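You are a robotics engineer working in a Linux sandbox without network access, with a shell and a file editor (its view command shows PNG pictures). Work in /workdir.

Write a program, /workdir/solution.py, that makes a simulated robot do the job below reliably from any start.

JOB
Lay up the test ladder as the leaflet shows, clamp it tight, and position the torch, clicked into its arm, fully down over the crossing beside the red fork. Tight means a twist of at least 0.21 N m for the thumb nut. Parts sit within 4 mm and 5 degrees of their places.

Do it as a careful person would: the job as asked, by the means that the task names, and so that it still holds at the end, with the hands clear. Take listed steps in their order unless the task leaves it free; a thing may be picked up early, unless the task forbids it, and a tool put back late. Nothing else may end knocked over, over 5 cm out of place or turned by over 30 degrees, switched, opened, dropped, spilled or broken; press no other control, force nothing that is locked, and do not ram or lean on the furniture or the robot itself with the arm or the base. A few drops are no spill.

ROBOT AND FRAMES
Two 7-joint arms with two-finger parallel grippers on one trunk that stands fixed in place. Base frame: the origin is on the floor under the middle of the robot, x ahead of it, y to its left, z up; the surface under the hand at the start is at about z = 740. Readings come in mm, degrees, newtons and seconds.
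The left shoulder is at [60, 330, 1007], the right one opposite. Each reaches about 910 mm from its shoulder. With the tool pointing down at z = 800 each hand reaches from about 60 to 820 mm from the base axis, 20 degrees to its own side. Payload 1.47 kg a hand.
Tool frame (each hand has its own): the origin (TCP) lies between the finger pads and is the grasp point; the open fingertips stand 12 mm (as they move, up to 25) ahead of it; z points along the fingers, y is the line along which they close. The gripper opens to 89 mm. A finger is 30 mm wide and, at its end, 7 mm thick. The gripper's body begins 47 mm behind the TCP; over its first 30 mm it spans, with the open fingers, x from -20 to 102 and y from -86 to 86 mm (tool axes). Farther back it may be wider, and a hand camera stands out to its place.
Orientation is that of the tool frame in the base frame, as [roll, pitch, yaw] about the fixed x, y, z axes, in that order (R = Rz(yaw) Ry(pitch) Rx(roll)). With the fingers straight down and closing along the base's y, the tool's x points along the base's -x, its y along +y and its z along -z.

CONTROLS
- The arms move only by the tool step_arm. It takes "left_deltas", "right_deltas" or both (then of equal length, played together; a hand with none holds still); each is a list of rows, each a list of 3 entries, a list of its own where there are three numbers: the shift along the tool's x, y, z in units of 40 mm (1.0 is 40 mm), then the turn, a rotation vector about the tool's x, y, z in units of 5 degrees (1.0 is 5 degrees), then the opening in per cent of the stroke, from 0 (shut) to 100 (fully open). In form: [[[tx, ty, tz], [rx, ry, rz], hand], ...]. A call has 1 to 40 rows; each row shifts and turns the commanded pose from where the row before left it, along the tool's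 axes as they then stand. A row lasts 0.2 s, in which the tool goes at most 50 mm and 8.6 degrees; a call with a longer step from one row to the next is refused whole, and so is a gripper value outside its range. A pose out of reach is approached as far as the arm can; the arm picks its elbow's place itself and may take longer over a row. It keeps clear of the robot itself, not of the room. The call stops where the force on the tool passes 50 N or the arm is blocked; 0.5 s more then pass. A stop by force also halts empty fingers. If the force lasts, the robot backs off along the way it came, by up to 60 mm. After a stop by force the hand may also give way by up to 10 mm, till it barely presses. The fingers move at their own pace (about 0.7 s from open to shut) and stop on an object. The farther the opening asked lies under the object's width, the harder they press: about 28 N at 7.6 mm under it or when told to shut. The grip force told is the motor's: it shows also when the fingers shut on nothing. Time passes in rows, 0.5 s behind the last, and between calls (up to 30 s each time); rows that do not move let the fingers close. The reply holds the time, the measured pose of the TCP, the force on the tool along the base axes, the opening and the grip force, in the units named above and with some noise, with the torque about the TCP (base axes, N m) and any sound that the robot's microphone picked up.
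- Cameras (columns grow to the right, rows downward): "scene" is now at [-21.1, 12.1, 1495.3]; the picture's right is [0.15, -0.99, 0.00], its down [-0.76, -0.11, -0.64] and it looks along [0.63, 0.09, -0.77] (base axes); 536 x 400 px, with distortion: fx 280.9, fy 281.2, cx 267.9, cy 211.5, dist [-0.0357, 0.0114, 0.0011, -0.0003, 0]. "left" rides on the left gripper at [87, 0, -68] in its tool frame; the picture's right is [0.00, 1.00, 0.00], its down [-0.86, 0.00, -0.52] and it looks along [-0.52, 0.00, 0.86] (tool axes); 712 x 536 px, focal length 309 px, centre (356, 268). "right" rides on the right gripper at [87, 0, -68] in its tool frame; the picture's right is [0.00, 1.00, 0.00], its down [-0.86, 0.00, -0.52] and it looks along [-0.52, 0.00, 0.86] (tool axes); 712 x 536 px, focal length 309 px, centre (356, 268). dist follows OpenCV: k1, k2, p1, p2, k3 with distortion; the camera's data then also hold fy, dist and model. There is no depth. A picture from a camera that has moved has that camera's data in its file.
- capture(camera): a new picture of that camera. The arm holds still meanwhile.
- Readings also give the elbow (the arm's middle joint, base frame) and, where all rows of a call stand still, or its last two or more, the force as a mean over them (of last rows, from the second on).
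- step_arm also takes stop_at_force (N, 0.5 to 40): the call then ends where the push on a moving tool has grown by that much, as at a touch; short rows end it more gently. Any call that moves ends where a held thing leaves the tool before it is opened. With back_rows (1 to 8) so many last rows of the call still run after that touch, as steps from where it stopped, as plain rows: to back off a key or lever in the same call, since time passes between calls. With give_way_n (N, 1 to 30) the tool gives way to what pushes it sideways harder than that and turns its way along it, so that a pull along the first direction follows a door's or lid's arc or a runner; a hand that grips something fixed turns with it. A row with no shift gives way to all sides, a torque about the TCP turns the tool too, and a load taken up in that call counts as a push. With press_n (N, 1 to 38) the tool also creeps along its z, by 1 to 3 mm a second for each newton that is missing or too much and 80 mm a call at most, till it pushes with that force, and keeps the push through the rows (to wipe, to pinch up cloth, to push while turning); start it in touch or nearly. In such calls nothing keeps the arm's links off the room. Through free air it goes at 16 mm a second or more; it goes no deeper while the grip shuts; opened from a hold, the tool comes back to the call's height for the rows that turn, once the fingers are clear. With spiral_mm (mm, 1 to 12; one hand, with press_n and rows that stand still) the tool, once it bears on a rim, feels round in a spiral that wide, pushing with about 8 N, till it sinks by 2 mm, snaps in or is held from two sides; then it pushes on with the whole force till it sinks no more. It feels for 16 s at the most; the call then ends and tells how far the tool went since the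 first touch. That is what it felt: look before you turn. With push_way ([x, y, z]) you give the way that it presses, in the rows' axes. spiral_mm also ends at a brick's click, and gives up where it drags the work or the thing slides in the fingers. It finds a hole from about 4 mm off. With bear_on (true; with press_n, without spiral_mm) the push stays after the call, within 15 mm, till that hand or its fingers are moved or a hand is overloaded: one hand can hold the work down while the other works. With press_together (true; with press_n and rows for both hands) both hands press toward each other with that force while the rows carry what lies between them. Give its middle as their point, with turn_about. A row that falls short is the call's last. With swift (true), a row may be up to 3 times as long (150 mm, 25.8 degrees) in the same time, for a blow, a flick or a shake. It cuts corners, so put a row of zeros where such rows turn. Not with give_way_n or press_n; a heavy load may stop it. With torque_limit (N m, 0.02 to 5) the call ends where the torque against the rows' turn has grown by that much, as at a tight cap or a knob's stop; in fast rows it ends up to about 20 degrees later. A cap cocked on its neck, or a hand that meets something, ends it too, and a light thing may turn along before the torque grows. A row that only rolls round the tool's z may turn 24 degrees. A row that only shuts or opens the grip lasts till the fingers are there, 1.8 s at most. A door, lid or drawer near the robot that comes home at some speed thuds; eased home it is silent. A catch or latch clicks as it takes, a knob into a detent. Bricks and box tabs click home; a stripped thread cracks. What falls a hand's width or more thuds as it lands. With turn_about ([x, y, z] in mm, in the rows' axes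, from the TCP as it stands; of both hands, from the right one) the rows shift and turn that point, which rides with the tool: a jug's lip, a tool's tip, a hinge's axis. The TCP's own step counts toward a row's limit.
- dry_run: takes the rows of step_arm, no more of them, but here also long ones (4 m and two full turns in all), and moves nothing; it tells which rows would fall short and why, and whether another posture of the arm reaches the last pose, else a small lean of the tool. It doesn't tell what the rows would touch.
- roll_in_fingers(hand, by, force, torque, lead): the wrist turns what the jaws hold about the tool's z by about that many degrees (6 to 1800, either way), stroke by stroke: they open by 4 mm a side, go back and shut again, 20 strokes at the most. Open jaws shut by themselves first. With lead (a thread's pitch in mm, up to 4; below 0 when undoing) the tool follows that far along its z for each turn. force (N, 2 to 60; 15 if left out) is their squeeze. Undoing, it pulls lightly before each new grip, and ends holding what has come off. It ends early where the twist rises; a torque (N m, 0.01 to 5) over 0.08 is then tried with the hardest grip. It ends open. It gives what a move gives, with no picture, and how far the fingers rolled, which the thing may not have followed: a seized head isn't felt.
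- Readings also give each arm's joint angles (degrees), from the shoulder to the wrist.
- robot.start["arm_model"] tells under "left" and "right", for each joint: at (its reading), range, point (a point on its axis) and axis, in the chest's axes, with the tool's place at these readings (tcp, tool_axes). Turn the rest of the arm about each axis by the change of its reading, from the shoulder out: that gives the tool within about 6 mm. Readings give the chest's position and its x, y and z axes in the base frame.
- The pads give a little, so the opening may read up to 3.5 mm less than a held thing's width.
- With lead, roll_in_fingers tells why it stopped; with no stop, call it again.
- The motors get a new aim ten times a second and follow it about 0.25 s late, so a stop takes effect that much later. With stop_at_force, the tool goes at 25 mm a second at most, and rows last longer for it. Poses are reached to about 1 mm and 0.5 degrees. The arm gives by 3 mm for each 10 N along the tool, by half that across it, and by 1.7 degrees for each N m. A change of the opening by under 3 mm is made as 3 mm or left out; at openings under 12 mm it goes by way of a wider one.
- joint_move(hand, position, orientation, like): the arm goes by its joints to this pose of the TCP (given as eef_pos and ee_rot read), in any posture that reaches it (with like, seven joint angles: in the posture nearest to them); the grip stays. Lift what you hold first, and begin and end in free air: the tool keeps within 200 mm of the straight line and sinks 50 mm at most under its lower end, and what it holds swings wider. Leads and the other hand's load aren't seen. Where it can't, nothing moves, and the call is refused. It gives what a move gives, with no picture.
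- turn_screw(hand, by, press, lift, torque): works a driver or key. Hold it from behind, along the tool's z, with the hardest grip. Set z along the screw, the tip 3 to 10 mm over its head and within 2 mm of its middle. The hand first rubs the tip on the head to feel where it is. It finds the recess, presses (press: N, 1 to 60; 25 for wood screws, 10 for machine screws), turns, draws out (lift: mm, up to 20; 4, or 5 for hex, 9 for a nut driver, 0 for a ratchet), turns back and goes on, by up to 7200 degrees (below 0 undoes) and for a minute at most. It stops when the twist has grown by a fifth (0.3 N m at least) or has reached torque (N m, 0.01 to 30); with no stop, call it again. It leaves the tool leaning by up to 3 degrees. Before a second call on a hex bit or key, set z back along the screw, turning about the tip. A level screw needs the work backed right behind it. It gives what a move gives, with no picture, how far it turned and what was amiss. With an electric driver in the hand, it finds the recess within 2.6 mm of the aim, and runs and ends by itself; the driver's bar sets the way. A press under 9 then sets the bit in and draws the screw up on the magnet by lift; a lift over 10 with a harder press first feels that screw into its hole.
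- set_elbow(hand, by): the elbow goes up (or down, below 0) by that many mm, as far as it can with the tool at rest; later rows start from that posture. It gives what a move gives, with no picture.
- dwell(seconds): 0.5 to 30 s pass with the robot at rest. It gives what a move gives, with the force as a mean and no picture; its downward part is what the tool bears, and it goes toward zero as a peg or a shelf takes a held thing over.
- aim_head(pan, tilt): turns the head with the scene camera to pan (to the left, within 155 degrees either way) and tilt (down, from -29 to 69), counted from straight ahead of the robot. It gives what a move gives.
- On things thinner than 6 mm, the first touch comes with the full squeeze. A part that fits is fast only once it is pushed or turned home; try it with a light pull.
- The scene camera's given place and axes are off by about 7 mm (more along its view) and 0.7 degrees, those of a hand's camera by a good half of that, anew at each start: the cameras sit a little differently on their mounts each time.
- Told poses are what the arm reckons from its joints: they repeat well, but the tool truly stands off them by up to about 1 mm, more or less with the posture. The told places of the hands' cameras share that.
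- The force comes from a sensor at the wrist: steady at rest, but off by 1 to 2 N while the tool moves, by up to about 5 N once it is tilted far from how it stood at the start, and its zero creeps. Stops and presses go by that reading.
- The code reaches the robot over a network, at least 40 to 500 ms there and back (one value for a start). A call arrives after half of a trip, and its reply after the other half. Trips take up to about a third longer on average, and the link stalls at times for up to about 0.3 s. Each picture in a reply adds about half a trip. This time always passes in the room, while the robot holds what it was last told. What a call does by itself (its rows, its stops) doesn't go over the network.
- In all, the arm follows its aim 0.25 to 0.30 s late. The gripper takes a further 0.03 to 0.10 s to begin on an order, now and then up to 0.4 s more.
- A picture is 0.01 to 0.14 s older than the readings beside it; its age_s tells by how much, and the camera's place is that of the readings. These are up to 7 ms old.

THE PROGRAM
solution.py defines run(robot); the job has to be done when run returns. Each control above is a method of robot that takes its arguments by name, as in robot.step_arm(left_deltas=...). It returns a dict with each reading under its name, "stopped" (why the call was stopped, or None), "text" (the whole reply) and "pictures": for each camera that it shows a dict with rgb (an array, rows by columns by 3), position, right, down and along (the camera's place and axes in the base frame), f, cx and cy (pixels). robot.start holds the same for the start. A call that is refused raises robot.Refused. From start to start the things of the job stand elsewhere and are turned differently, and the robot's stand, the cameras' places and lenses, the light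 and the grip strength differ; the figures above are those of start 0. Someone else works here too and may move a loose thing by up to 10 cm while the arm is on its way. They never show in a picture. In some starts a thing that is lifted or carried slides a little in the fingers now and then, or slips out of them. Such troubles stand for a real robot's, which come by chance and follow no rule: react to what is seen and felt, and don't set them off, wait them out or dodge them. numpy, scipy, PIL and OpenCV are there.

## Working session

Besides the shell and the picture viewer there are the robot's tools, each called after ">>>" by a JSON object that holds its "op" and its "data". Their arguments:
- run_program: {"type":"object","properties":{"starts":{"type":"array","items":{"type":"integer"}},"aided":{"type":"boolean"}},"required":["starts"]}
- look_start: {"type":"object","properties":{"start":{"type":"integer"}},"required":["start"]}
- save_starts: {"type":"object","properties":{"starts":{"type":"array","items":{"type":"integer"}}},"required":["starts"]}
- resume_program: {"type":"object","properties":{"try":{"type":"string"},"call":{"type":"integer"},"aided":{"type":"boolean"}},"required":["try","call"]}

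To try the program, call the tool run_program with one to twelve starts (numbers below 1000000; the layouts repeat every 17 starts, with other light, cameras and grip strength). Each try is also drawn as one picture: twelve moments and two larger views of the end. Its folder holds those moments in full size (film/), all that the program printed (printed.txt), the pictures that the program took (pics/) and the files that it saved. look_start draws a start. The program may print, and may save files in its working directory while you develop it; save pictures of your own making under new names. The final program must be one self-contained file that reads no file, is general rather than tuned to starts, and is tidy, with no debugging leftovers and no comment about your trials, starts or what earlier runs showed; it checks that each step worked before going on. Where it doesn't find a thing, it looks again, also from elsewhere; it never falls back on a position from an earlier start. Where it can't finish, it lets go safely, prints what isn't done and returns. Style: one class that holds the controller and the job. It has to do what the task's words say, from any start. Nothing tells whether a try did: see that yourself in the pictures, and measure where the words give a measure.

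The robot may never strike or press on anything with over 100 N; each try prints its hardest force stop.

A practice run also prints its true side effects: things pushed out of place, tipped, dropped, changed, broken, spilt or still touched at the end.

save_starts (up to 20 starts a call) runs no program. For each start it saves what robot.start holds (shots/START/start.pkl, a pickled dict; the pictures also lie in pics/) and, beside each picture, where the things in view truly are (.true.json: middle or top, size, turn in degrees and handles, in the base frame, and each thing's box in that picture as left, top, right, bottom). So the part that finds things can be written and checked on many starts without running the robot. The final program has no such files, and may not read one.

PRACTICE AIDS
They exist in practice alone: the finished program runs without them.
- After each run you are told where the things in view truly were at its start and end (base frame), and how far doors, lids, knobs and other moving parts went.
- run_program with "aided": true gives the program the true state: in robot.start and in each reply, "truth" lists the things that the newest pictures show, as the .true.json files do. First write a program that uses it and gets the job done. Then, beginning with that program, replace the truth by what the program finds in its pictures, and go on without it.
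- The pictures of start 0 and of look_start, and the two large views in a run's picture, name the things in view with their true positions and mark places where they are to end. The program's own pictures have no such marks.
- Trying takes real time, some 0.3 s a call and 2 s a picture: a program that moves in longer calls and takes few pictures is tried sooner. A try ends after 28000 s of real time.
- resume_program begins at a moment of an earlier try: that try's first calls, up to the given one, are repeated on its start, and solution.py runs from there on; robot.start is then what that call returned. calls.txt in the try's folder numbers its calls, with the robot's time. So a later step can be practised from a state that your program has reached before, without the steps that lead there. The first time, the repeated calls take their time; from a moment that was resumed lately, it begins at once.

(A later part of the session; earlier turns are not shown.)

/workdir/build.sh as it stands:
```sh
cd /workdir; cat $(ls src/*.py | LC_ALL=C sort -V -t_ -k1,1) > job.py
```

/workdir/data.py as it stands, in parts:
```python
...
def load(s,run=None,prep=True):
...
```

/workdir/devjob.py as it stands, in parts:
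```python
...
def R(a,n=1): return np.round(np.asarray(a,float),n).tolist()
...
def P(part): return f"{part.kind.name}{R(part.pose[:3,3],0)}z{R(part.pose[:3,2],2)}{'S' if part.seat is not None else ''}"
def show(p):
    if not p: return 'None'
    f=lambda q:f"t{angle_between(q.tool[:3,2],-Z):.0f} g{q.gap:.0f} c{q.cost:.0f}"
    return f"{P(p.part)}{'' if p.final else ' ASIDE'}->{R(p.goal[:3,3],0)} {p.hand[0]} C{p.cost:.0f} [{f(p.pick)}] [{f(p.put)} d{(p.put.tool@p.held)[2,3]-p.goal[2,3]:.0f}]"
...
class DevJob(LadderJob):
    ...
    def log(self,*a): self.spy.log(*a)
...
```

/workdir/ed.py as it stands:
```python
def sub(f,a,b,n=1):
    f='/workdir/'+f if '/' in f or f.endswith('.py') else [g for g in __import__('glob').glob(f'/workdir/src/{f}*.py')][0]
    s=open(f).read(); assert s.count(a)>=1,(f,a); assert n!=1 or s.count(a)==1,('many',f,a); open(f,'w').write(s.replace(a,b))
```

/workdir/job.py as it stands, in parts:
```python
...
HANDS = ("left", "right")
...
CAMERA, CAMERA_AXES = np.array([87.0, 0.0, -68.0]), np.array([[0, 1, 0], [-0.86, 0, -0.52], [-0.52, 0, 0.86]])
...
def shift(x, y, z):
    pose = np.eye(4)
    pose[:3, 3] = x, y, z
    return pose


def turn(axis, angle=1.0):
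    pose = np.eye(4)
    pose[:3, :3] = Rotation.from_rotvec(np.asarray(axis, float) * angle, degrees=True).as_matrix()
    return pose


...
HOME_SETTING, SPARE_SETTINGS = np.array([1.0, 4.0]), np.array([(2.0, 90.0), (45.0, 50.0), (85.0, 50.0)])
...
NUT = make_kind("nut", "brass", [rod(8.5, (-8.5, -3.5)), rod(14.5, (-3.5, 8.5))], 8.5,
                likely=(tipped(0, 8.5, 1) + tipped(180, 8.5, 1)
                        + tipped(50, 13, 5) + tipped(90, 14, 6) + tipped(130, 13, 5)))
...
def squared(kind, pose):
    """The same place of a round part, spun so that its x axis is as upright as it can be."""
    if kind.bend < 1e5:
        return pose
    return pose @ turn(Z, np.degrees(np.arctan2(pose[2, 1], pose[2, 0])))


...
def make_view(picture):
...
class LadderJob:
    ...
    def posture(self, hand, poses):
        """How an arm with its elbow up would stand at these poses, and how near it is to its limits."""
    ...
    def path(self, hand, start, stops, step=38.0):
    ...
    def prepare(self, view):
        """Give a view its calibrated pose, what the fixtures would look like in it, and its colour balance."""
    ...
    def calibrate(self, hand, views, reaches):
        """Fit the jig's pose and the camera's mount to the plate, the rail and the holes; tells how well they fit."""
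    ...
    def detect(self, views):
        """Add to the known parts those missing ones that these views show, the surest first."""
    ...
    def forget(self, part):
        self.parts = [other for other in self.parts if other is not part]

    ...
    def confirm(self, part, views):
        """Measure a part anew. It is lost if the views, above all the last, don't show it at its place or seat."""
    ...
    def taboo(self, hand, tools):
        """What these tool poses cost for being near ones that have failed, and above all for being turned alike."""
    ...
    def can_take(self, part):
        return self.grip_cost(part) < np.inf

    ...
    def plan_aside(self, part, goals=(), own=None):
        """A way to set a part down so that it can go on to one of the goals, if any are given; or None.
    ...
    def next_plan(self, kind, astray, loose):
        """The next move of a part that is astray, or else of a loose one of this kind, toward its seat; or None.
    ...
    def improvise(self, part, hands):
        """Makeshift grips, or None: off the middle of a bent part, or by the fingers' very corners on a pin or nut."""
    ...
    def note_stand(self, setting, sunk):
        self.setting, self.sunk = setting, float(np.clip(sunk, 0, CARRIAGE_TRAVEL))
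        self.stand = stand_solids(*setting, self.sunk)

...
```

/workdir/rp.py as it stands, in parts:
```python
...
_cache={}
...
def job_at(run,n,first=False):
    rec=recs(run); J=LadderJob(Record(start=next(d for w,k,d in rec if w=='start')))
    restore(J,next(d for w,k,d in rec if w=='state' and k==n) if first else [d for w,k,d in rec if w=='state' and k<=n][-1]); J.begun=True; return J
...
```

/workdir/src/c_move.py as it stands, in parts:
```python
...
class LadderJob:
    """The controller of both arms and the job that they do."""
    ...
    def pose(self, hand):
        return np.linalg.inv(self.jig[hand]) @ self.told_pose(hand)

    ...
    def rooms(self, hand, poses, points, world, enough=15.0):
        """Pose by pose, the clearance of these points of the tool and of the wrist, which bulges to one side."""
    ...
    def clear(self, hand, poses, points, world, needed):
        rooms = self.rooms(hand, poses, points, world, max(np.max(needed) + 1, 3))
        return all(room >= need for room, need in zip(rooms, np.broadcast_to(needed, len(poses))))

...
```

```bash
cd /workdir && python3 - <<'E'
from ed import sub
sub('g_', '''            return 30 * max(0, strain - 0.9) - min(hold - 0.7, *self.rooms(hand, poses, points, world, 5))
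''','''            room = min(self.rooms(hand, poses, points, world, 5))
            return 30 * max(0, strain - 0.9) + 5 * (strain > 0.95) - min(hold - 0.7, room)
''')
E
sh build.sh; cat > t48.py <<'E'
from rp import *
import rp,re,time,sys,job_v4,job
J=job_at('041_start147',520); nut=[p for p in J.parts if p.kind is NUT and p.seat is None][0]
J.note_stand(np.array([45.6,49.5]),0)
mod=job_v4 if sys.argv[1]=='old' else job
de=mod.differential_evolution; res=[]
def spy(*a,**k):
    r=de(*a,**k); res.append(r); return r
mod.differential_evolution=spy
if mod is job_v4:
    job_v4.BENT=job.BENT; job_v4.NUT=job.NUT
    J.improvise=lambda *a:job_v4.LadderJob.improvise(J,*a)
base=nut.pose.copy(); rng=np.random.default_rng(1)
for i in range(9):
    nut.pose=shift(*rng.normal(size=3)*0.7*(i>0))@base@turn(X,rng.normal()*2*(i>0))@turn(Y,rng.normal()*2*(i>0))
    res.clear(); t=time.time(); own=J.improvise(nut,J.hands); b=min(res,key=lambda r:r.fun)
    p=own and J.plan_aside(nut,own=own)
    tool=squared(NUT,nut.pose)@shift(0,0,b.x[0])@turn(Z,b.x[1])@turn(Y,b.x[2])
    print(sys.argv[1],R(nut.pose[:3,3]),bool(own),[float(round(r.fun,2)) for r in res],R(b.x),R(tool[:3,2],2),show(p)[-62:],round(time.time()-t),flush=True)
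E
(python3 t48.py old > /tmp/a0.txt 2>&1 &); python3 t48.py new > /tmp/a1.txt 2>&1; sleep 8; cat /tmp/a0.txt /tmp/a1.txt
```

```text
old [118.2, -215.5, 751.1] True [-2.16, -1.65, -1.87] [6.6, 41.1, 225.7, 12.0, 2.9] [-0.12, 0.46, -0.88] E->[-172.0, 60.0, 748.0] r C110 [t29 g42 c35] [t46 g39 c13 d0] 22
old [118.6, -215.9, 751.5] True [-2.34, -0.16, -2.28] [6.4, 40.4, 225.2, 11.7, 3.0] [-0.12, 0.46, -0.88] E->[-172.0, 60.0, 748.0] r C108 [t28 g42 c34] [t45 g39 c13 d0] 26
old [118.3, -215.1, 750.6] True [0.7, 0.34, -2.07] [6.7, 41.2, 224.8, 12.1, 2.8] [-0.12, 0.46, -0.88] E->[-172.0, 60.0, 748.0] r C108 [t28 g42 c35] [t45 g39 c12 d0] 23
old [118.7, -215.5, 750.9] True [-1.75, -2.01, 0.62] [6.7, 37.7, 223.8, 4.2, 2.7] [-0.14, 0.41, -0.9] E->[-172.0, 60.0, 748.0] r C110 [t26 g42 c37] [t44 g39 c12 d0] 22
old [118.2, -215.7, 752.0] True [-2.26, -0.38, -2.09] [5.9, 47.7, 220.5, 10.9, 3.0] [-0.14, 0.48, -0.87] DE->[-172.0, 60.0, 748.0] r C108 [t27 g42 c38] [t40 g39 c9 d0] 24
old [116.9, -215.6, 750.8] True [-2.11, -2.06, -2.02] [6.7, 40.3, 224.7, 11.8, 2.8] [-0.13, 0.45, -0.88] E->[-172.0, 60.0, 748.0] r C108 [t28 g42 c35] [t45 g39 c12 d0] 28
old [119.7, -216.3, 750.8] True [0.33, -2.0, -2.14] [6.6, 40.0, 223.1, 12.1, 2.8] [-0.12, 0.44, -0.89] E->[-172.0, 60.0, 748.0] r C110 [t27 g42 c37] [t43 g39 c11 d0] 30
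old [118.7, -215.9, 749.9] True [-1.76, 0.42, -1.72] [7.0, 40.1, 225.2, 12.0, 2.5] [-0.12, 0.45, -0.88] E->[-172.0, 60.0, 748.0] r C108 [t28 g42 c34] [t45 g39 c13 d0] 22
old [117.4, -216.0, 751.0] True [-2.24, 0.27, -2.05] [6.6, 39.9, 226.2, 12.0, 2.9] [-0.13, 0.45, -0.88] E->[-172.0, 60.0, 748.0] r C112 [t28 g42 c37] [t46 g39 c14 d0] 23
new [118.2, -215.5, 751.1] True [-2.13, -2.09, -2.09] [6.6, 41.5, 226.4, 12.1, 2.8] [-0.11, 0.47, -0.87] E->[-172.0, 60.0, 748.0] r C115 [t29 g42 c39] [t46 g39 c14 d0] 23
new [118.6, -215.9, 751.5] True [-2.24, -2.18, -2.38] [6.4, 40.2, 224.9, 11.9, 3.1] [-0.12, 0.45, -0.88] E->[-172.0, 60.0, 748.0] r C108 [t28 g42 c35] [t45 g39 c12 d0] 27
new [118.3, -215.1, 750.6] True [-1.99, -1.13, -2.05] [6.8, 41.3, 224.8, 11.8, 2.7] [-0.12, 0.46, -0.88] E->[-172.0, 60.0, 748.0] r C109 [t28 g42 c35] [t45 g39 c12 d0] 26
new [118.7, -215.5, 750.9] True [-2.03, -1.98, -1.76] [6.6, 41.6, 226.5, 12.2, 2.7] [-0.12, 0.47, -0.87] E->[-172.0, 60.0, 748.0] r C118 [t29 g42 c43] [t47 g39 c14 d0] 23
new [118.2, -215.7, 752.0] True [-2.62, -1.62, -2.53] [6.2, 42.6, 217.9, 5.0, 3.5] [-0.14, 0.41, -0.9] None 28
new [116.9, -215.6, 750.8] True [-1.95, -2.1, -1.58] [6.7, 40.3, 224.8, 12.2, 2.8] [-0.13, 0.45, -0.88] E->[-172.0, 60.0, 748.0] r C108 [t28 g42 c35] [t45 g39 c12 d0] 23
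new [119.7, -216.3, 750.8] True [-2.12, -1.81, -1.71] [6.7, 39.9, 223.0, 11.6, 2.8] [-0.12, 0.44, -0.89] E->[-172.0, 60.0, 748.0] r C110 [t27 g42 c38] [t43 g39 c11 d0] 23
new [118.7, -215.9, 749.9] True [-1.56, -0.53, -1.62] [7.2, 41.8, 225.7, 12.6, 2.4] [-0.12, 0.47, -0.87] E->[-172.0, 60.0, 748.0] r C110 [t26 g42 c36] [t46 g39 c13 d0] 20
new [117.4, -216.0, 751.0] True [-2.15, -2.15, -2.03] [6.6, 40.4, 226.7, 11.8, 2.9] [-0.12, 0.46, -0.88] E->[-172.0, 60.0, 748.0] r C118 [t29 g42 c42] [t47 g39 c15 d0] 22
```

```bash
cd /workdir && cat src/d_look.py; grep -n "def make_view" -A16 job.py; cat runs/044_start215/pics/636_right.json; ls runs/044_start215/pics/*.json | sed 's/.*\///' | sort -n | head -30 | tr '\n' ' '; head -70 runs/044_start215/calls.txt | awk '{printf "%s:%s ",$1,substr($4,1,3)}'
```

```text
    # ------------------------------------------------------------ looking

    def look(self, hand):
        view = make_view(self.robot.capture(camera=hand)["pictures"][hand])
        view.hand, view.gap, view.tool = hand, self.gap(hand), self.told_pose(hand)
        return self.prepare(view)

    def prepare(self, view):
        """Give a view its calibrated pose, what the fixtures would look like in it, and its colour balance."""
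        to_jig = np.linalg.inv(self.jig[view.hand])
        view.pose = to_jig @ view.told @ self.mounts[view.hand]
        hand = placed(to_jig @ view.tool, finger_solids(view.gap) + linkage_solids(view.gap) + HAND_BODY[:1])
        depth, tint = render(view, self.fixtures + self.stand + self.leaflet + hand)
        view.depth, view.tint = view.bare = cv2.erode(depth, np.ones((3, 3))), tint
        view.maps = {}
        balance = colour_balance(view)
        view.balance = self.balances[view.hand] = self.balances[view.hand] if balance is None else balance
        return view

    def viewpoints(self, hand, target, distance, direction=-Z, insist=1.0, apart_from=(), showing=(), roll=None):
        """Tool poses from which the hand's camera sees the target, the handiest first.

        The camera should look along `direction`, from another side than the places in `apart_from`, and have the
        points in `showing` in its picture, clear of the fingers.
        """
        here = self.aim(hand)
        turns = np.array([here[:3, :3], *LOOKING_TURNS])[:, None]
        rays = np.array([unit(np.array([-np.tan(back), np.tan(side), 1]))
                         for back, side in product(np.radians([4, 18, 32]), np.radians([0, -22, 22]))])
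        sights = np.einsum("tsij,sj->tsi", turns, rays)
        poses = np.tile(np.eye(4), (*sights.shape[:2], 1, 1))
        poses[..., :3, :3], poses[..., :3, 3] = turns, target - distance * sights - turns @ CAMERA
        poses, sights = poses.reshape(-1, 4, 4), sights.reshape(-1, 3)
        arm = self.posture(hand, poses)
        costs = (insist * angle_between(sights, direction) + 0.25 * angle_between(poses[:, :3, 2], -Z) + 30 * arm.strain
                 + 0.04 * np.linalg.norm(poses[:, :3, 3] - here[:3, 3], axis=1)
                 + np.tile(np.abs(rays[:, 1]), len(turns)) * 12)
        if roll is None:
            costs += 0.1 * abs(arm.roll - self.wrist_angle(hand)) + 0.15 * angle_between(poses[:, :3, 2], here[:3, 2])
        else:
            costs += 0.6 * abs(arm.roll - roll)
        for camera in apart_from:
            costs += 3 * np.maximum(0, 30 - angle_between(sights, target - camera))
        for point in showing:
            seen = (np.einsum("pi,pij->pj", point - poses[:, :3, 3], poses[:, :3, :3]) - CAMERA) @ CAMERA_AXES.T
            right, down = np.abs(seen[:, 0]) / np.abs(seen[:, 2]), seen[:, 1] / np.abs(seen[:, 2])
            costs += 35 * ((right > 1.02) | (down < -0.75) | (down > 0.03 + 0.6 * np.maximum(0, right - 0.35)))
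        world, points = self.world(), self.hand_points(max(self.gap(hand), self.gaps[hand]))
        sighted = [part for part in self.parts if np.linalg.norm((part.pose[:3, 3] - target)[:2]) < 30]
        walls = bundle(self.fixtures + self.stand + self.leaflet + self.loose_solids(*sighted))
        for k in np.argsort(costs):
            if arm.strain[k] < 0.9 and poses[k, 2, 3] > 840 and self.clear(hand, poses[k:k + 1], points, world, 14) \
                    and clearance(target - np.outer(np.arange(25, distance, 6), sights[k]), walls, 5) > 2:
                yield poses[k]

    def look_at(self, hand, target, distance, **wishes):
        """Take a picture of the target; None if this hand cannot."""
        self.park(other_hand(hand))
        for pose in islice(self.viewpoints(hand, np.asarray(target, float), distance, **wishes), 6):
            stops = self.way_to(hand, pose)
            if stops:
                self.move(hand, *stops)
                self.raise_elbow(hand)
                return self.look(hand)
        return None

    def nearest_hands(self, point):
        return sorted(self.hands, key=lambda hand: np.linalg.norm(point - self.shoulder(hand)))

    # ------------------------------------------------------------ the jig and the cameras

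    def calibrate(self, hand, views, reaches):
        """Fit the jig's pose and the camera's mount to the plate, the rail and the holes; tells how well they fit."""
        landmarks = [([PLATE_SOLID], "plate", 9, 0.5), ([RAIL_SOLID], "rail", 9, 0.5)]
        landmarks += [(placed(hole, [rod(5.5, (-0.1, 0))]), "hole", 3, 1.0) for hole in HOLES]
        jig = self.jig[hand]
        centre = shift(0, 0, PLATE)
        spread = np.array([30, 30, 2, 0.15, 0.15, 5, 4, 4, 4, 0.4, 0.4, 0.4])

        def settle(values):
            self.jig[hand] = jig @ centre @ shift(*values[:3]) @ turn(values[3:6]) @ np.linalg.inv(centre)
            self.mounts[hand] = shift(*values[6:9]) @ turn(values[9:])
            for view in views:
                view.pose = np.linalg.inv(self.jig[hand]) @ view.told @ self.mounts[hand]

        def misfits(values):
            settle(values)
            misses = [weight * edges.strength * dot(project(view, edges.points)[0] - edges.pixels, edges.normals)
                      for view, edges, weight in found]
            return np.concatenate(misses + [2 * values / spread])

        values = np.concatenate([np.zeros(6), self.mounts[hand][:3, 3], turn_vector(self.mounts[hand])])
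        for reach in reaches:
            found = [(view, find_edges(view, solids, colour, reach, spacing), weight)
                     for view in map(self.prepare, views) for solids, colour, spacing, weight in landmarks]
            values = least_squares(misfits, values, loss="soft_l1", f_scale=reach / 6, x_scale=spread, max_nfev=12).x
            settle(values)
        for view in views:
            self.prepare(view)
        return support([edges for _, edges, _ in found])

    def find_jig(self):
        pictures = self.robot.start["pictures"]
        for attempt in range(len(SEARCH_PLACES) + 1):
            views = {name: make_view(picture) for name, picture in pictures.items()}
            for score, pose in sorted((match_jig(view) for view in views.values()), key=lambda match: -match[0]):
                for hand in sorted(HANDS, key=lambda hand: np.linalg.norm(views[hand].told[:2, 3] - pose[:2, 3])):
                    view = views[hand]
                    view.hand, view.gap, view.tool = hand, self.gap(hand), self.told_pose(hand)
                    self.jig[hand], self.mounts[hand] = pose, np.eye(4)
                    if score > 0.35 and self.calibrate(hand, [view], (14, 9, 5, 3)) > 0.55:
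                        self.jig[other_hand(hand)], self.mounts[other_hand(hand)] = self.jig[hand], np.eye(4)
                        return
            if attempt < len(SEARCH_PLACES):
                pictures = self.look_around(*SEARCH_PLACES[attempt])
        raise RuntimeError("the jig was not found")

    def look_around(self, left, right, pan):
        """Pictures of all cameras, with the hands held high at these places across the robot."""
        for hand, across in zip(HANDS, (left, right)):
            self.jig[hand] = np.eye(4)
            self.move(hand, shift(380, across, 1100) @ turn(Z, 60 if hand == "left" else -60) @ turn(Y, 180))
        self.call("aim_head", pan=pan, tilt=52)
        return {name: self.robot.capture(camera=name)["pictures"][name] for name in ("scene", *HANDS)}

    def calibrate_hands(self):
        """Let each hand that reaches the jig look at it from all round; returns the pictures."""
        centre, views = np.array([-29.0, 0.0, PLATE]), []
        self.hands = [hand for hand in self.nearest_hands(centre)
                      if np.linalg.norm((centre - self.shoulder(hand))[:2]) < 800]
        for hand in self.hands[::-1]:
            side, own = np.sign(self.wrist_angle(hand)), []
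            for roll, lean in ((130, 20), (65, 0), (0, 20), (-65, 0), (-130, 20)):
                direction = turn(Z, 1.4 * roll)[:3, :3] @ turn(Y, lean)[:3, :3] @ -Z
                view = self.look_at(hand, centre, 235, direction=direction, insist=0.3, roll=side * roll,
                                    apart_from=[view.pose[:3, 3] for view in own[-1:]])
                own += [view] if view else []
            if len(own) < 3 or self.calibrate(hand, own, (14, 8, 4, 3)) < 0.6:
                self.hands.remove(hand)
            else:
                views += own
        if not self.hands:
            raise RuntimeError("no hand could measure the jig")
        return views
509:def make_view(picture):
510-    told = np.eye(4)
511-    told[:3] = np.column_stack([picture[key] for key in ("right", "down", "along", "position")])
512-    rgb = np.asarray(picture["rgb"])
513-    lens = np.array([[picture["f"], 0, picture["cx"]], [0, picture.get("fy", picture["f"]), picture["cy"]], [0, 0, 1]])
514-    if picture.get("dist") is not None:
515-        rgb = cv2.undistort(rgb, lens, np.asarray(picture["dist"], float))
516-    return Record(rgb=rgb, told=told, pose=told, focal=np.diag(lens)[:2], centre=lens[:2, 2] - 0.5, maps={})
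517-
518-
519-def project(view, points):
520-    """Pixels and depths of points."""
521-    local = (points - view.pose[:3, 3]) @ view.pose[:3, :3]
522-    return local[..., :2] / np.maximum(local[..., 2:], 1.0) * view.focal + view.centre, local[..., 2]
523-
524-
525-def rays_through(view, pixels):
{"position": [691.0, -58.6, 905.1], "right": [0.3156, 0.9081, 0.275], "down": [0.6793, -0.4186, 0.6029], "along": [0.6626, -0.0035, -0.749], "f": 309.3, "cx": 356.0, "cy": 268.0, "age_s": 0.103}000_left.json 000_right.json 000_scene.json 009_right.json 015_right.json 020_right.json 026_right.json 034_right.json 041_left.json 044_left.json 048_left.json 051_left.json 055_left.json 060_left.json 063_left.json 068_left.json 072_left.json 076_left.json 079_left.json 083_left.json 086_left.json 091_right.json 096_right.json 100_right.json 103_right.json 107_right.json 110_right.json 114_right.json 117_right.json 121_right.json 1:set 2:ste 3:set 4:dry 5:dry 6:ste 7:set 8:cap 9:dry 10:dry 11:ste 12:set 13:cap 14:dry 15:ste 16:set 17:cap 18:dry 19:dry 20:dry 21:ste 22:set 23:cap 24:dry 25:dry 26:dry 27:dry 28:ste 29:set 30:cap 31:ste 32:set 33:dry 34:ste 35:cap 36:dry 37:ste 38:cap 39:dry 40:ste 41:cap 42:dry 43:ste 44:cap 45:dry 46:ste 47:cap 48:dry 49:ste 50:set 51:cap 52:dry 53:ste 54:cap 55:dry 56:ste 57:set 58:cap 59:dry 60:ste 61:set 62:cap 63:dry 64:ste 65:cap 66:dry 67:ste 68:cap 69:dry 70:ste 
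```

```bash
cd /workdir && cat > fin.py <<'E'
"""Rebuild a job from the pictures of a final-program run."""
from rp import *
import job
def files(run): return sorted((f for f in glob.glob(f'/workdir/runs/{run}/pics/*.json') if '/000_' not in f and 'scene' not in f),key=lambda f:int(os.path.basename(f).split('_')[0]))
def raw(f,gap=60):
    pic=json.load(open(f)); pic['rgb']=np.array(Image.open(f[:-4]+'png').convert('RGB'))
    v=make_view(pic); v.hand=f.split('_')[-1][:-5]; v.gap=gap
    cam=shift(*CAMERA); cam[:3,:3]=CAMERA_AXES.T; v.tool=v.told@np.linalg.inv(cam); return v
def rebuild(run,origin,like):
    J=job_at(*like); F=files(run)
    keep=J.parts,J.setting,J.sunk; J.parts=[]; J.note_stand(HOME_SETTING,0)
    hands=[]
    for k in (0,5):
        V=[raw(f,89) for f in F[k:k+5]]; h=V[0].hand
        if h in hands: break
        hands.append(h); J.jig[h]=shift(*origin,0); J.mounts[h]=np.eye(4)
        J.calibrate(h,V[:1],(14,9,5,3)); s=J.calibrate(h,V,(14,8,4,3))
    J.parts=keep[0]; J.note_stand(*keep[1:]); return J
def pic(J,run,name,gap=42): return J.prepare(raw(f'/workdir/runs/{run}/pics/{name}.json',gap))
E
cat > t49.py <<'E'
from fin import *
run='044_start215'; J=rebuild(run,(594,130),('041_start147',520))
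print({h:R(J.jig[h][:3,3]) for h in HANDS})
nut=[p for p in J.parts if p.kind is NUT and p.seat is None][0]; base=nut.pose
out={}
for names,setting in ((('604_right','607_right'),(0,0)),(('636_right','639_right'),(85,50)),(('674_right','677_right'),(1,4)),(('680_right','683_right'),(1,4)),(('736_right','740_right'),(1,4)),(('767_right','771_right'),(85,50)),(('805_right','808_right'),(1,4)),(('811_right','814_right'),(1,4)),(('844_right','847_right'),(1,4)),(('876_right','879_right'),(85,50))):
    J.note_stand(np.array(setting,float),0); V=[pic(J,run,n) for n in names]
    J.forget(nut); J.detect(V); new=[p for p in J.parts if p.kind is NUT and p.seat is None]
    print(names,[P(p)+f' {p.score:.2f}' for p in new],flush=True)
    if new: out[names[0]]=new[0].pose; J.forget(new[0])
    nut.pose=base; J.parts.append(nut); ok=J.confirm(nut,V); print('    confirm',ok,P(nut))
    if not ok: J.parts.append(nut)
    else: out[names[0]+'c']=nut.pose
pickle.dump(out,open('/tmp/nuts.pkl','wb'))
E
time python3 t49.py
```

```text
{'left': [592.5, 131.1, -0.8], 'right': [593.1, 131.2, 0.8]}
('604_right', '607_right') ['nut[119.0, -215.0, 755.0]z[0.66, 0.02, 0.75] 0.64']
    confirm True nut[119.0, -215.0, 755.0]z[0.67, 0.05, 0.74]
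('636_right', '639_right') ['nut[119.0, -216.0, 753.0]z[0.7, 0.02, 0.71] 0.65']
    confirm True nut[119.0, -216.0, 753.0]z[0.7, 0.03, 0.71]
('674_right', '677_right') ['nut[118.0, -215.0, 753.0]z[0.66, 0.03, 0.75] 0.63']
    confirm True nut[118.0, -215.0, 753.0]z[0.66, 0.03, 0.75]
('680_right', '683_right') ['nut[121.0, -214.0, 749.0]z[0.0, -0.0, -1.0] 0.56']
    confirm True nut[118.0, -215.0, 754.0]z[0.67, -0.02, 0.74]
('736_right', '740_right') ['nut[120.0, -216.0, 756.0]z[0.14, 0.07, -0.99] 0.60']
    confirm True nut[118.0, -216.0, 754.0]z[0.68, -0.04, 0.74]
('767_right', '771_right') ['nut[119.0, -216.0, 754.0]z[0.71, 0.02, 0.7] 0.65']
    confirm True nut[119.0, -216.0, 754.0]z[0.71, 0.01, 0.7]
('805_right', '808_right') ['nut[118.0, -215.0, 754.0]z[0.67, 0.02, 0.74] 0.61']
    confirm True nut[119.0, -215.0, 753.0]z[0.68, 0.04, 0.74]
('811_right', '814_right') ['nut[119.0, -215.0, 754.0]z[0.67, 0.04, 0.74] 0.62']
    confirm True nut[119.0, -215.0, 754.0]z[0.68, 0.0, 0.73]
('844_right', '847_right') ['nut[118.0, -216.0, 755.0]z[0.68, -0.09, 0.73] 0.61']
    confirm True nut[118.0, -216.0, 755.0]z[0.68, -0.09, 0.73]
('876_right', '879_right') ['nut[119.0, -215.0, 753.0]z[0.71, 0.05, 0.7] 0.71']
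    confirm True nut[119.0, -215.0, 753.0]z[0.71, 0.03, 0.71]
real	0m19.355s
user	0m26.309s
sys	0m2.130s
```

```bash
cd /workdir && cat > t50.py <<'E'
from rp import *
import rp,re,time,sys,job_v4,job
J=job_at('041_start147',520); nut=[p for p in J.parts if p.kind is NUT and p.seat is None][0]
N=pickle.load(open('/tmp/nuts.pkl','rb'))
mod=job_v4 if sys.argv[1]=='old' else job
de=mod.differential_evolution; res=[]
def spy(*a,**k):
    r=de(*a,**k); res.append(r); return r
mod.differential_evolution=spy
if mod is job_v4:
    job_v4.BENT=job.BENT; job_v4.NUT=job.NUT
    J.improvise=lambda *a:job_v4.LadderJob.improvise(J,*a)
for name in ('604_right','636_rightc','674_right','811_right'):
  nut.pose=N[name]
  for s in ((1,4),(45,50),(85,50)):
    J.note_stand(np.array(s,float),0); res.clear(); t=time.time()
    can=J.can_take(nut); q=J.next_plan(NUT,[],[nut])
    own=J.improvise(nut,J.hands); b=min(res,key=lambda r:r.fun)
    p=own and J.plan_aside(nut,own=own)
    tool=squared(NUT,nut.pose)@shift(0,0,b.x[0])@turn(Z,b.x[1])@turn(Y,b.x[2])
    print(sys.argv[1],name,s,can,show(q)[-40:],'|',bool(own),[float(round(r.fun,1)) for r in res],R(tool[:3,2],2),show(p)[-40:],round(time.time()-t),flush=True)
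E
(python3 t50.py old > /tmp/a0.txt 2>&1 &); python3 t50.py new > /tmp/a1.txt 2>&1; sleep 8; cat /tmp/a0.txt /tmp/a1.txt
```

```text
old 604_right (1, 4) False None | False [-0.5, 0.8, 0.2] [-0.86, 0.27, -0.42] None 21
old 604_right (45, 50) False None | True [-0.4, -1.0, -2.3] [-0.12, 0.55, -0.83] 0] r C116 [t34 g42 c41] [t46 g39 c14 d0] 21
old 604_right (85, 50) True .0] r C65 [t31 g42 c36] [t45 g39 c13 d0] | True [-3.1, -1.9, -1.5] [-0.1, 0.53, -0.84] 0] r C112 [t32 g42 c31] [t46 g39 c23 d0] 21
old 636_rightc (1, 4) False None | False [2.7, 1.1, 2.2] [-0.84, 0.25, -0.48] None 20
old 636_rightc (45, 50) False None | True [0.2, -2.7, -2.8] [-0.13, 0.45, -0.88] 0] r C109 [t28 g42 c35] [t45 g39 c13 d0] 20
old 636_rightc (85, 50) False None | True [-2.9, -2.1, -2.5] [-0.12, 0.45, -0.89] 0] r C117 [t27 g42 c37] [t45 g39 c22 d0] 21
old 674_right (1, 4) False None | False [0.0, 1.7, 0.0] [-0.87, 0.26, -0.42] None 24
old 674_right (45, 50) False None | False [-0.6, -0.5, -0.7] [-0.2, 0.32, -0.92] None 26
old 674_right (85, 50) False None | True [-2.1, -2.8, -0.5] [-0.13, 0.47, -0.87] 0] r C113 [t29 g42 c35] [t43 g39 c20 d0] 27
old 811_right (1, 4) False None | False [-0.0, 0.7, 1.5] [-0.87, 0.26, -0.41] None 26
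old 811_right (45, 50) False None | True [-0.1, -2.8, -0.7] [-0.13, 0.5, -0.86] 0] r C113 [t31 g42 c39] [t45 g39 c13 d0] 21
new 604_right (1, 4) False None | False [4.9, 4.3, 5.7] [-0.09, 0.9, -0.42] None 19
new 604_right (45, 50) False None | True [-3.4, -2.7, -2.3] [-0.13, 0.46, -0.88] 0] r C112 [t29 g42 c40] [t43 g39 c11 d0] 21
new 604_right (85, 50) True .0] r C65 [t31 g42 c36] [t45 g39 c13 d0] | True [-3.3, -3.0, -3.3] [-0.13, 0.5, -0.86] 0] r C114 [t31 g42 c35] [t44 g39 c21 d0] 21
new 636_rightc (1, 4) False None | False [6.8, 7.3, 7.5] [0.34, -0.31, -0.89] None 18
new 636_rightc (45, 50) False None | True [-2.8, -2.5, -2.3] [-0.12, 0.45, -0.88] 0] r C109 [t28 g42 c35] [t46 g39 c13 d0] 20
new 636_rightc (85, 50) False None | True [-2.5, -2.0, -2.9] [-0.12, 0.44, -0.89] 0] r C117 [t27 g42 c37] [t45 g39 c22 d0] 19
new 674_right (1, 4) False None | False [4.5, 5.4, 6.5] [0.78, -0.41, -0.47] None 23
new 674_right (45, 50) False None | True [-2.9, -1.1, -1.6] [-0.13, 0.46, -0.88] 0] r C113 [t29 g42 c41] [t43 g39 c11 d0] 25
new 674_right (85, 50) False None | True [-2.5, -3.0, -2.4] [-0.13, 0.45, -0.88] 0] r C115 [t28 g42 c37] [t43 g39 c20 d0] 25
new 811_right (1, 4) False None | False [5.3, 7.2, 6.0] [-0.85, 0.26, -0.45] None 20
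new 811_right (45, 50) False None | True [-2.9, -0.6, -3.0] [-0.13, 0.46, -0.88] 0] r C113 [t29 g42 c40] [t44 g39 c12 d0] 23
new 811_right (85, 50) True .0] r C68 [t31 g35 c39] [t45 g39 c13 d0] | True [-2.6, -3.3, -2.7] [-0.13, 0.45, -0.89] 0] r C116 [t28 g42 c37] [t44 g39 c21 d0] 19
```

```bash
cd /workdir && python3 - <<'E'
from ed import sub
sub('g_', '''        def shortfall(values):
''','''        def toll(hand, tool, poses):
            strain = self.posture(hand, poses).strain.max()
            return max(0.1 * strain, 30 * (strain - 0.9)) + 5 * (strain > 0.95) + min(5, self.taboo(hand, tool) / 60)

        def shortfall(values):
''')
sub('g_', '''            strain, hand = min((self.posture(hand, poses).strain.max() + min(1, self.taboo(hand, tool) / 70), hand)
                               for hand in hands)
''','''            cost, hand = min((toll(hand, tool, poses), hand) for hand in hands)
''')
sub('g_', '''            room = min(self.rooms(hand, poses, points, world, 5))
            return 30 * max(0, strain - 0.9) + 5 * (strain > 0.95) - min(hold - 0.7, room)
''','''            return cost - min(hold - 0.7, *self.rooms(hand, poses, points, world, 5))
''')
sub('g_','if best.fun < -1.05 else None','if best.fun < -1 else None')
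E
sh build.sh; python3 lint.py; awk 'length>120' job.py
cat > t51.py <<'E'
from rp import *
import rp,re,time,sys,job_v4,job
J=job_at('041_start147',520); nut=[p for p in J.parts if p.kind is NUT and p.seat is None][0]
N=pickle.load(open('/tmp/nuts.pkl','rb'))
mod=job_v4 if sys.argv[1]=='old' else job
de=mod.differential_evolution; res=[]
def spy(*a,**k):
    r=de(*a,**k); res.append(r); return r
mod.differential_evolution=spy
if mod is job_v4:
    job_v4.BENT=job.BENT; job_v4.NUT=job.NUT
    J.improvise=lambda *a:job_v4.LadderJob.improvise(J,*a)
nut.pose=N['604_right']; J.note_stand(np.array((85.,50)),0); q=J.next_plan(NUT,[],[nut]); J.failures+=[(q.hand,q.pick.tool)]*2
for name in ('636_rightc','674_right','811_right'):
  nut.pose=N[name]
  for s in ((45,50),(85,50)):
    J.note_stand(np.array(s,float),0); res.clear(); t=time.time()
    own=J.improvise(nut,J.hands); b=min(res,key=lambda r:r.fun)
    p=own and J.plan_aside(nut,own=own)
    tool=squared(NUT,nut.pose)@shift(0,0,b.x[0])@turn(Z,b.x[1])@turn(Y,b.x[2])
    print(sys.argv[1],name,s,'|',bool(own),[float(round(r.fun,1)) for r in res],R(tool[:3,2],2),show(p)[-40:],round(time.time()-t),flush=True)
E
(python3 t51.py old > /tmp/a0.txt 2>&1 &); python3 t51.py new > /tmp/a1.txt 2>&1; sleep 8; cat /tmp/a0.txt /tmp/a1.txt; for r in runs/03[2-9]* runs/04[012]*; do [ -f $r/log.txt ] && n=$(grep -c "IMPROVISE" $r/log.txt) && echo -n "$r(L$(( ${r##*start} % 17 )):$n) "; done
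```

```text
unused method __init__
unused fn run
2198 lines
[]
old 636_rightc (45, 50) | False [0.2, -0.6, -0.4] [-0.25, 0.23, -0.94] None 23
old 636_rightc (85, 50) | True [-1.0, -2.1, -1.9] [-0.09, 0.58, -0.81] None 22
old 674_right (45, 50) | False [-0.1, -0.3, -0.2] [-0.25, 0.27, -0.93] None 24
old 674_right (85, 50) | True [-2.1, -0.9, -0.0] [-0.1, 0.56, -0.82] None 27
old 811_right (45, 50) | False [-0.8, -0.6, -0.6] [-0.2, 0.32, -0.93] None 28
old 811_right (85, 50) | True [-2.5, -0.7, -0.8] [-0.1, 0.58, -0.81] None 26
new 636_rightc (45, 50) | True [-1.1, -1.5, -1.6] [-0.13, 0.47, -0.87] 0] r C170 [t29 g42 c95] [t46 g39 c14 d0] 26
new 636_rightc (85, 50) | True [-0.9, -1.7, -1.1] [-0.13, 0.57, -0.81] None 24
new 674_right (45, 50) | True [-1.6, -1.5, -1.3] [-0.13, 0.49, -0.86] 0] r C166 [t27 g42 c93] [t44 g39 c11 d0] 27
new 674_right (85, 50) | True [-2.2, -2.0, -1.9] [-0.11, 0.56, -0.82] None 27
new 811_right (45, 50) | True [-1.8, -1.8, -1.5] [-0.13, 0.5, -0.86] 0] r C166 [t28 g42 c93] [t45 g39 c12 d0] 28
new 811_right (85, 50) | True [-2.3, -1.8, -1.9] [-0.1, 0.59, -0.8] None 26
runs/032_start24(L7:7) runs/033_start25(L8:24) runs/033_start28(L11:5) runs/033_start30(L13:8) runs/033_start31(L14:40) runs/033_start32(L15:4) runs/033_start50(L16:2) runs/037_start105(L3:3) runs/037_start113(L11:5) runs/037_start122(L3:8) runs/041_start147(L11:5) 
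```

```bash
cd /workdir && cat > t52.py <<'E'
from rp import *
import rp,re,time,sys,job_v4,job
mod=job_v4 if sys.argv[1]=='old' else job
job_v4.BENT=job.BENT; job_v4.NUT=job.NUT
for run in '032_start24 033_start25 033_start30 033_start31 033_start32 033_start50 037_start105 037_start122'.split():
    seen=set(); rp._cache.clear()
    for l in open(f'runs/{run}/log.txt'):
        m=re.search(r'^\[(\d+) .*IMPROVISE (pin|nut)\[([^\]]+)\].* True',l)
        if not m: continue
        pos=np.array(eval(m[3])); key=(m[2],*np.round(pos/25))
        if key in seen or len(seen)>1: continue
        try: J=job_at(run,int(m[1]))
        except Exception as e: print(run,'skip',e); continue
        ps=[p for p in J.parts if p.kind.name==m[2] and np.linalg.norm(p.pose[:3,3]-pos)<4]
        if not ps: continue
        seen.add(key); t=time.time()
        own=mod.LadderJob.improvise(J,ps[0],J.hands); p=own and J.plan_aside(ps[0],own=own)
        print(sys.argv[1],run,m[1],P(ps[0]),len(J.failures),bool(own),show(p)[-42:],round(time.time()-t),flush=True)
E
(timeout 400 python3 t52.py old > /tmp/a0.txt 2>&1 &); timeout 400 python3 t52.py new > /tmp/a1.txt 2>&1; sleep 12; cat /tmp/a0.txt /tmp/a1.txt | sed 's/\.0\b//g'
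```

```text
old 032_start24 223 pin[-166, -147, 759]z[-0.8, -0.2, -0.57] 0 True None 20
old 032_start24 703 pin[219, -123, 763]z[0, -0, 1] 1 True , 763] r C95 [t6 g26 c28] [t6 g24 c1 d0] 35
old 033_start30 830 nut[-4, -423, 750]z[-0.23, -0.11, -0.97] 0 True 748] r C468 [t12 g42 c7] [t10 g39 c3 d0] 21
old 033_start32 222 nut[48, 26, 775]z[-0.58, -0.19, -0.79] 0 True None 23
old 033_start50 509 nut[13, -348, 751]z[0.59, 0.56, 0.58] 0 True 56] l C172 [t65 g42 c49] [t29 g39 c9 d0] 23
new 032_start24 223 pin[-166, -147, 759]z[-0.8, -0.2, -0.57] 0 True None 22
new 032_start24 703 pin[219, -123, 763]z[0, -0, 1] 1 True , 763] r C96 [t6 g26 c29] [t6 g24 c1 d0] 30
new 033_start30 830 nut[-4, -423, 750]z[-0.23, -0.11, -0.97] 0 True 748] r C468 [t12 g42 c7] [t10 g39 c3 d0] 18
new 033_start32 222 nut[48, 26, 775]z[-0.58, -0.19, -0.79] 0 True None 21
new 033_start50 509 nut[13, -348, 751]z[0.59, 0.56, 0.58] 0 True 56] l C175 [t65 g42 c52] [t29 g39 c9 d0] 24
```

```bash
cd /workdir && cp job.py job_v5.py && cp job.py solution.py && python3 -c "import solution" && diff job_v4.py solution.py
```

```text
1727a1728,1731
>         def toll(hand, tool, poses):
>             strain = self.posture(hand, poses).strain.max()
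>             return max(0.1 * strain, 30 * (strain - 0.9)) + 5 * (strain > 0.95) + min(5, self.taboo(hand, tool) / 60)
> 
1733,1734c1737
<             strain, hand = min((self.posture(hand, poses).strain.max() + min(1, self.taboo(hand, tool) / 70), hand)
<                                for hand in hands)
---
>             cost, hand = min((toll(hand, tool, poses), hand) for hand in hands)
1736c1739
<             return 30 * max(0, strain - 0.9) - min(hold - 0.7, *self.rooms(hand, poses, points, world, 5))
---
>             return cost - min(hold - 0.7, *self.rooms(hand, poses, points, world, 5))
1744c1747
<         return Record(grips=grip(*best.x)[None], grip_costs=np.zeros(1)) if best.fun < -1.05 else None
---
>         return Record(grips=grip(*best.x)[None], grip_costs=np.zeros(1)) if best.fun < -1 else None
```

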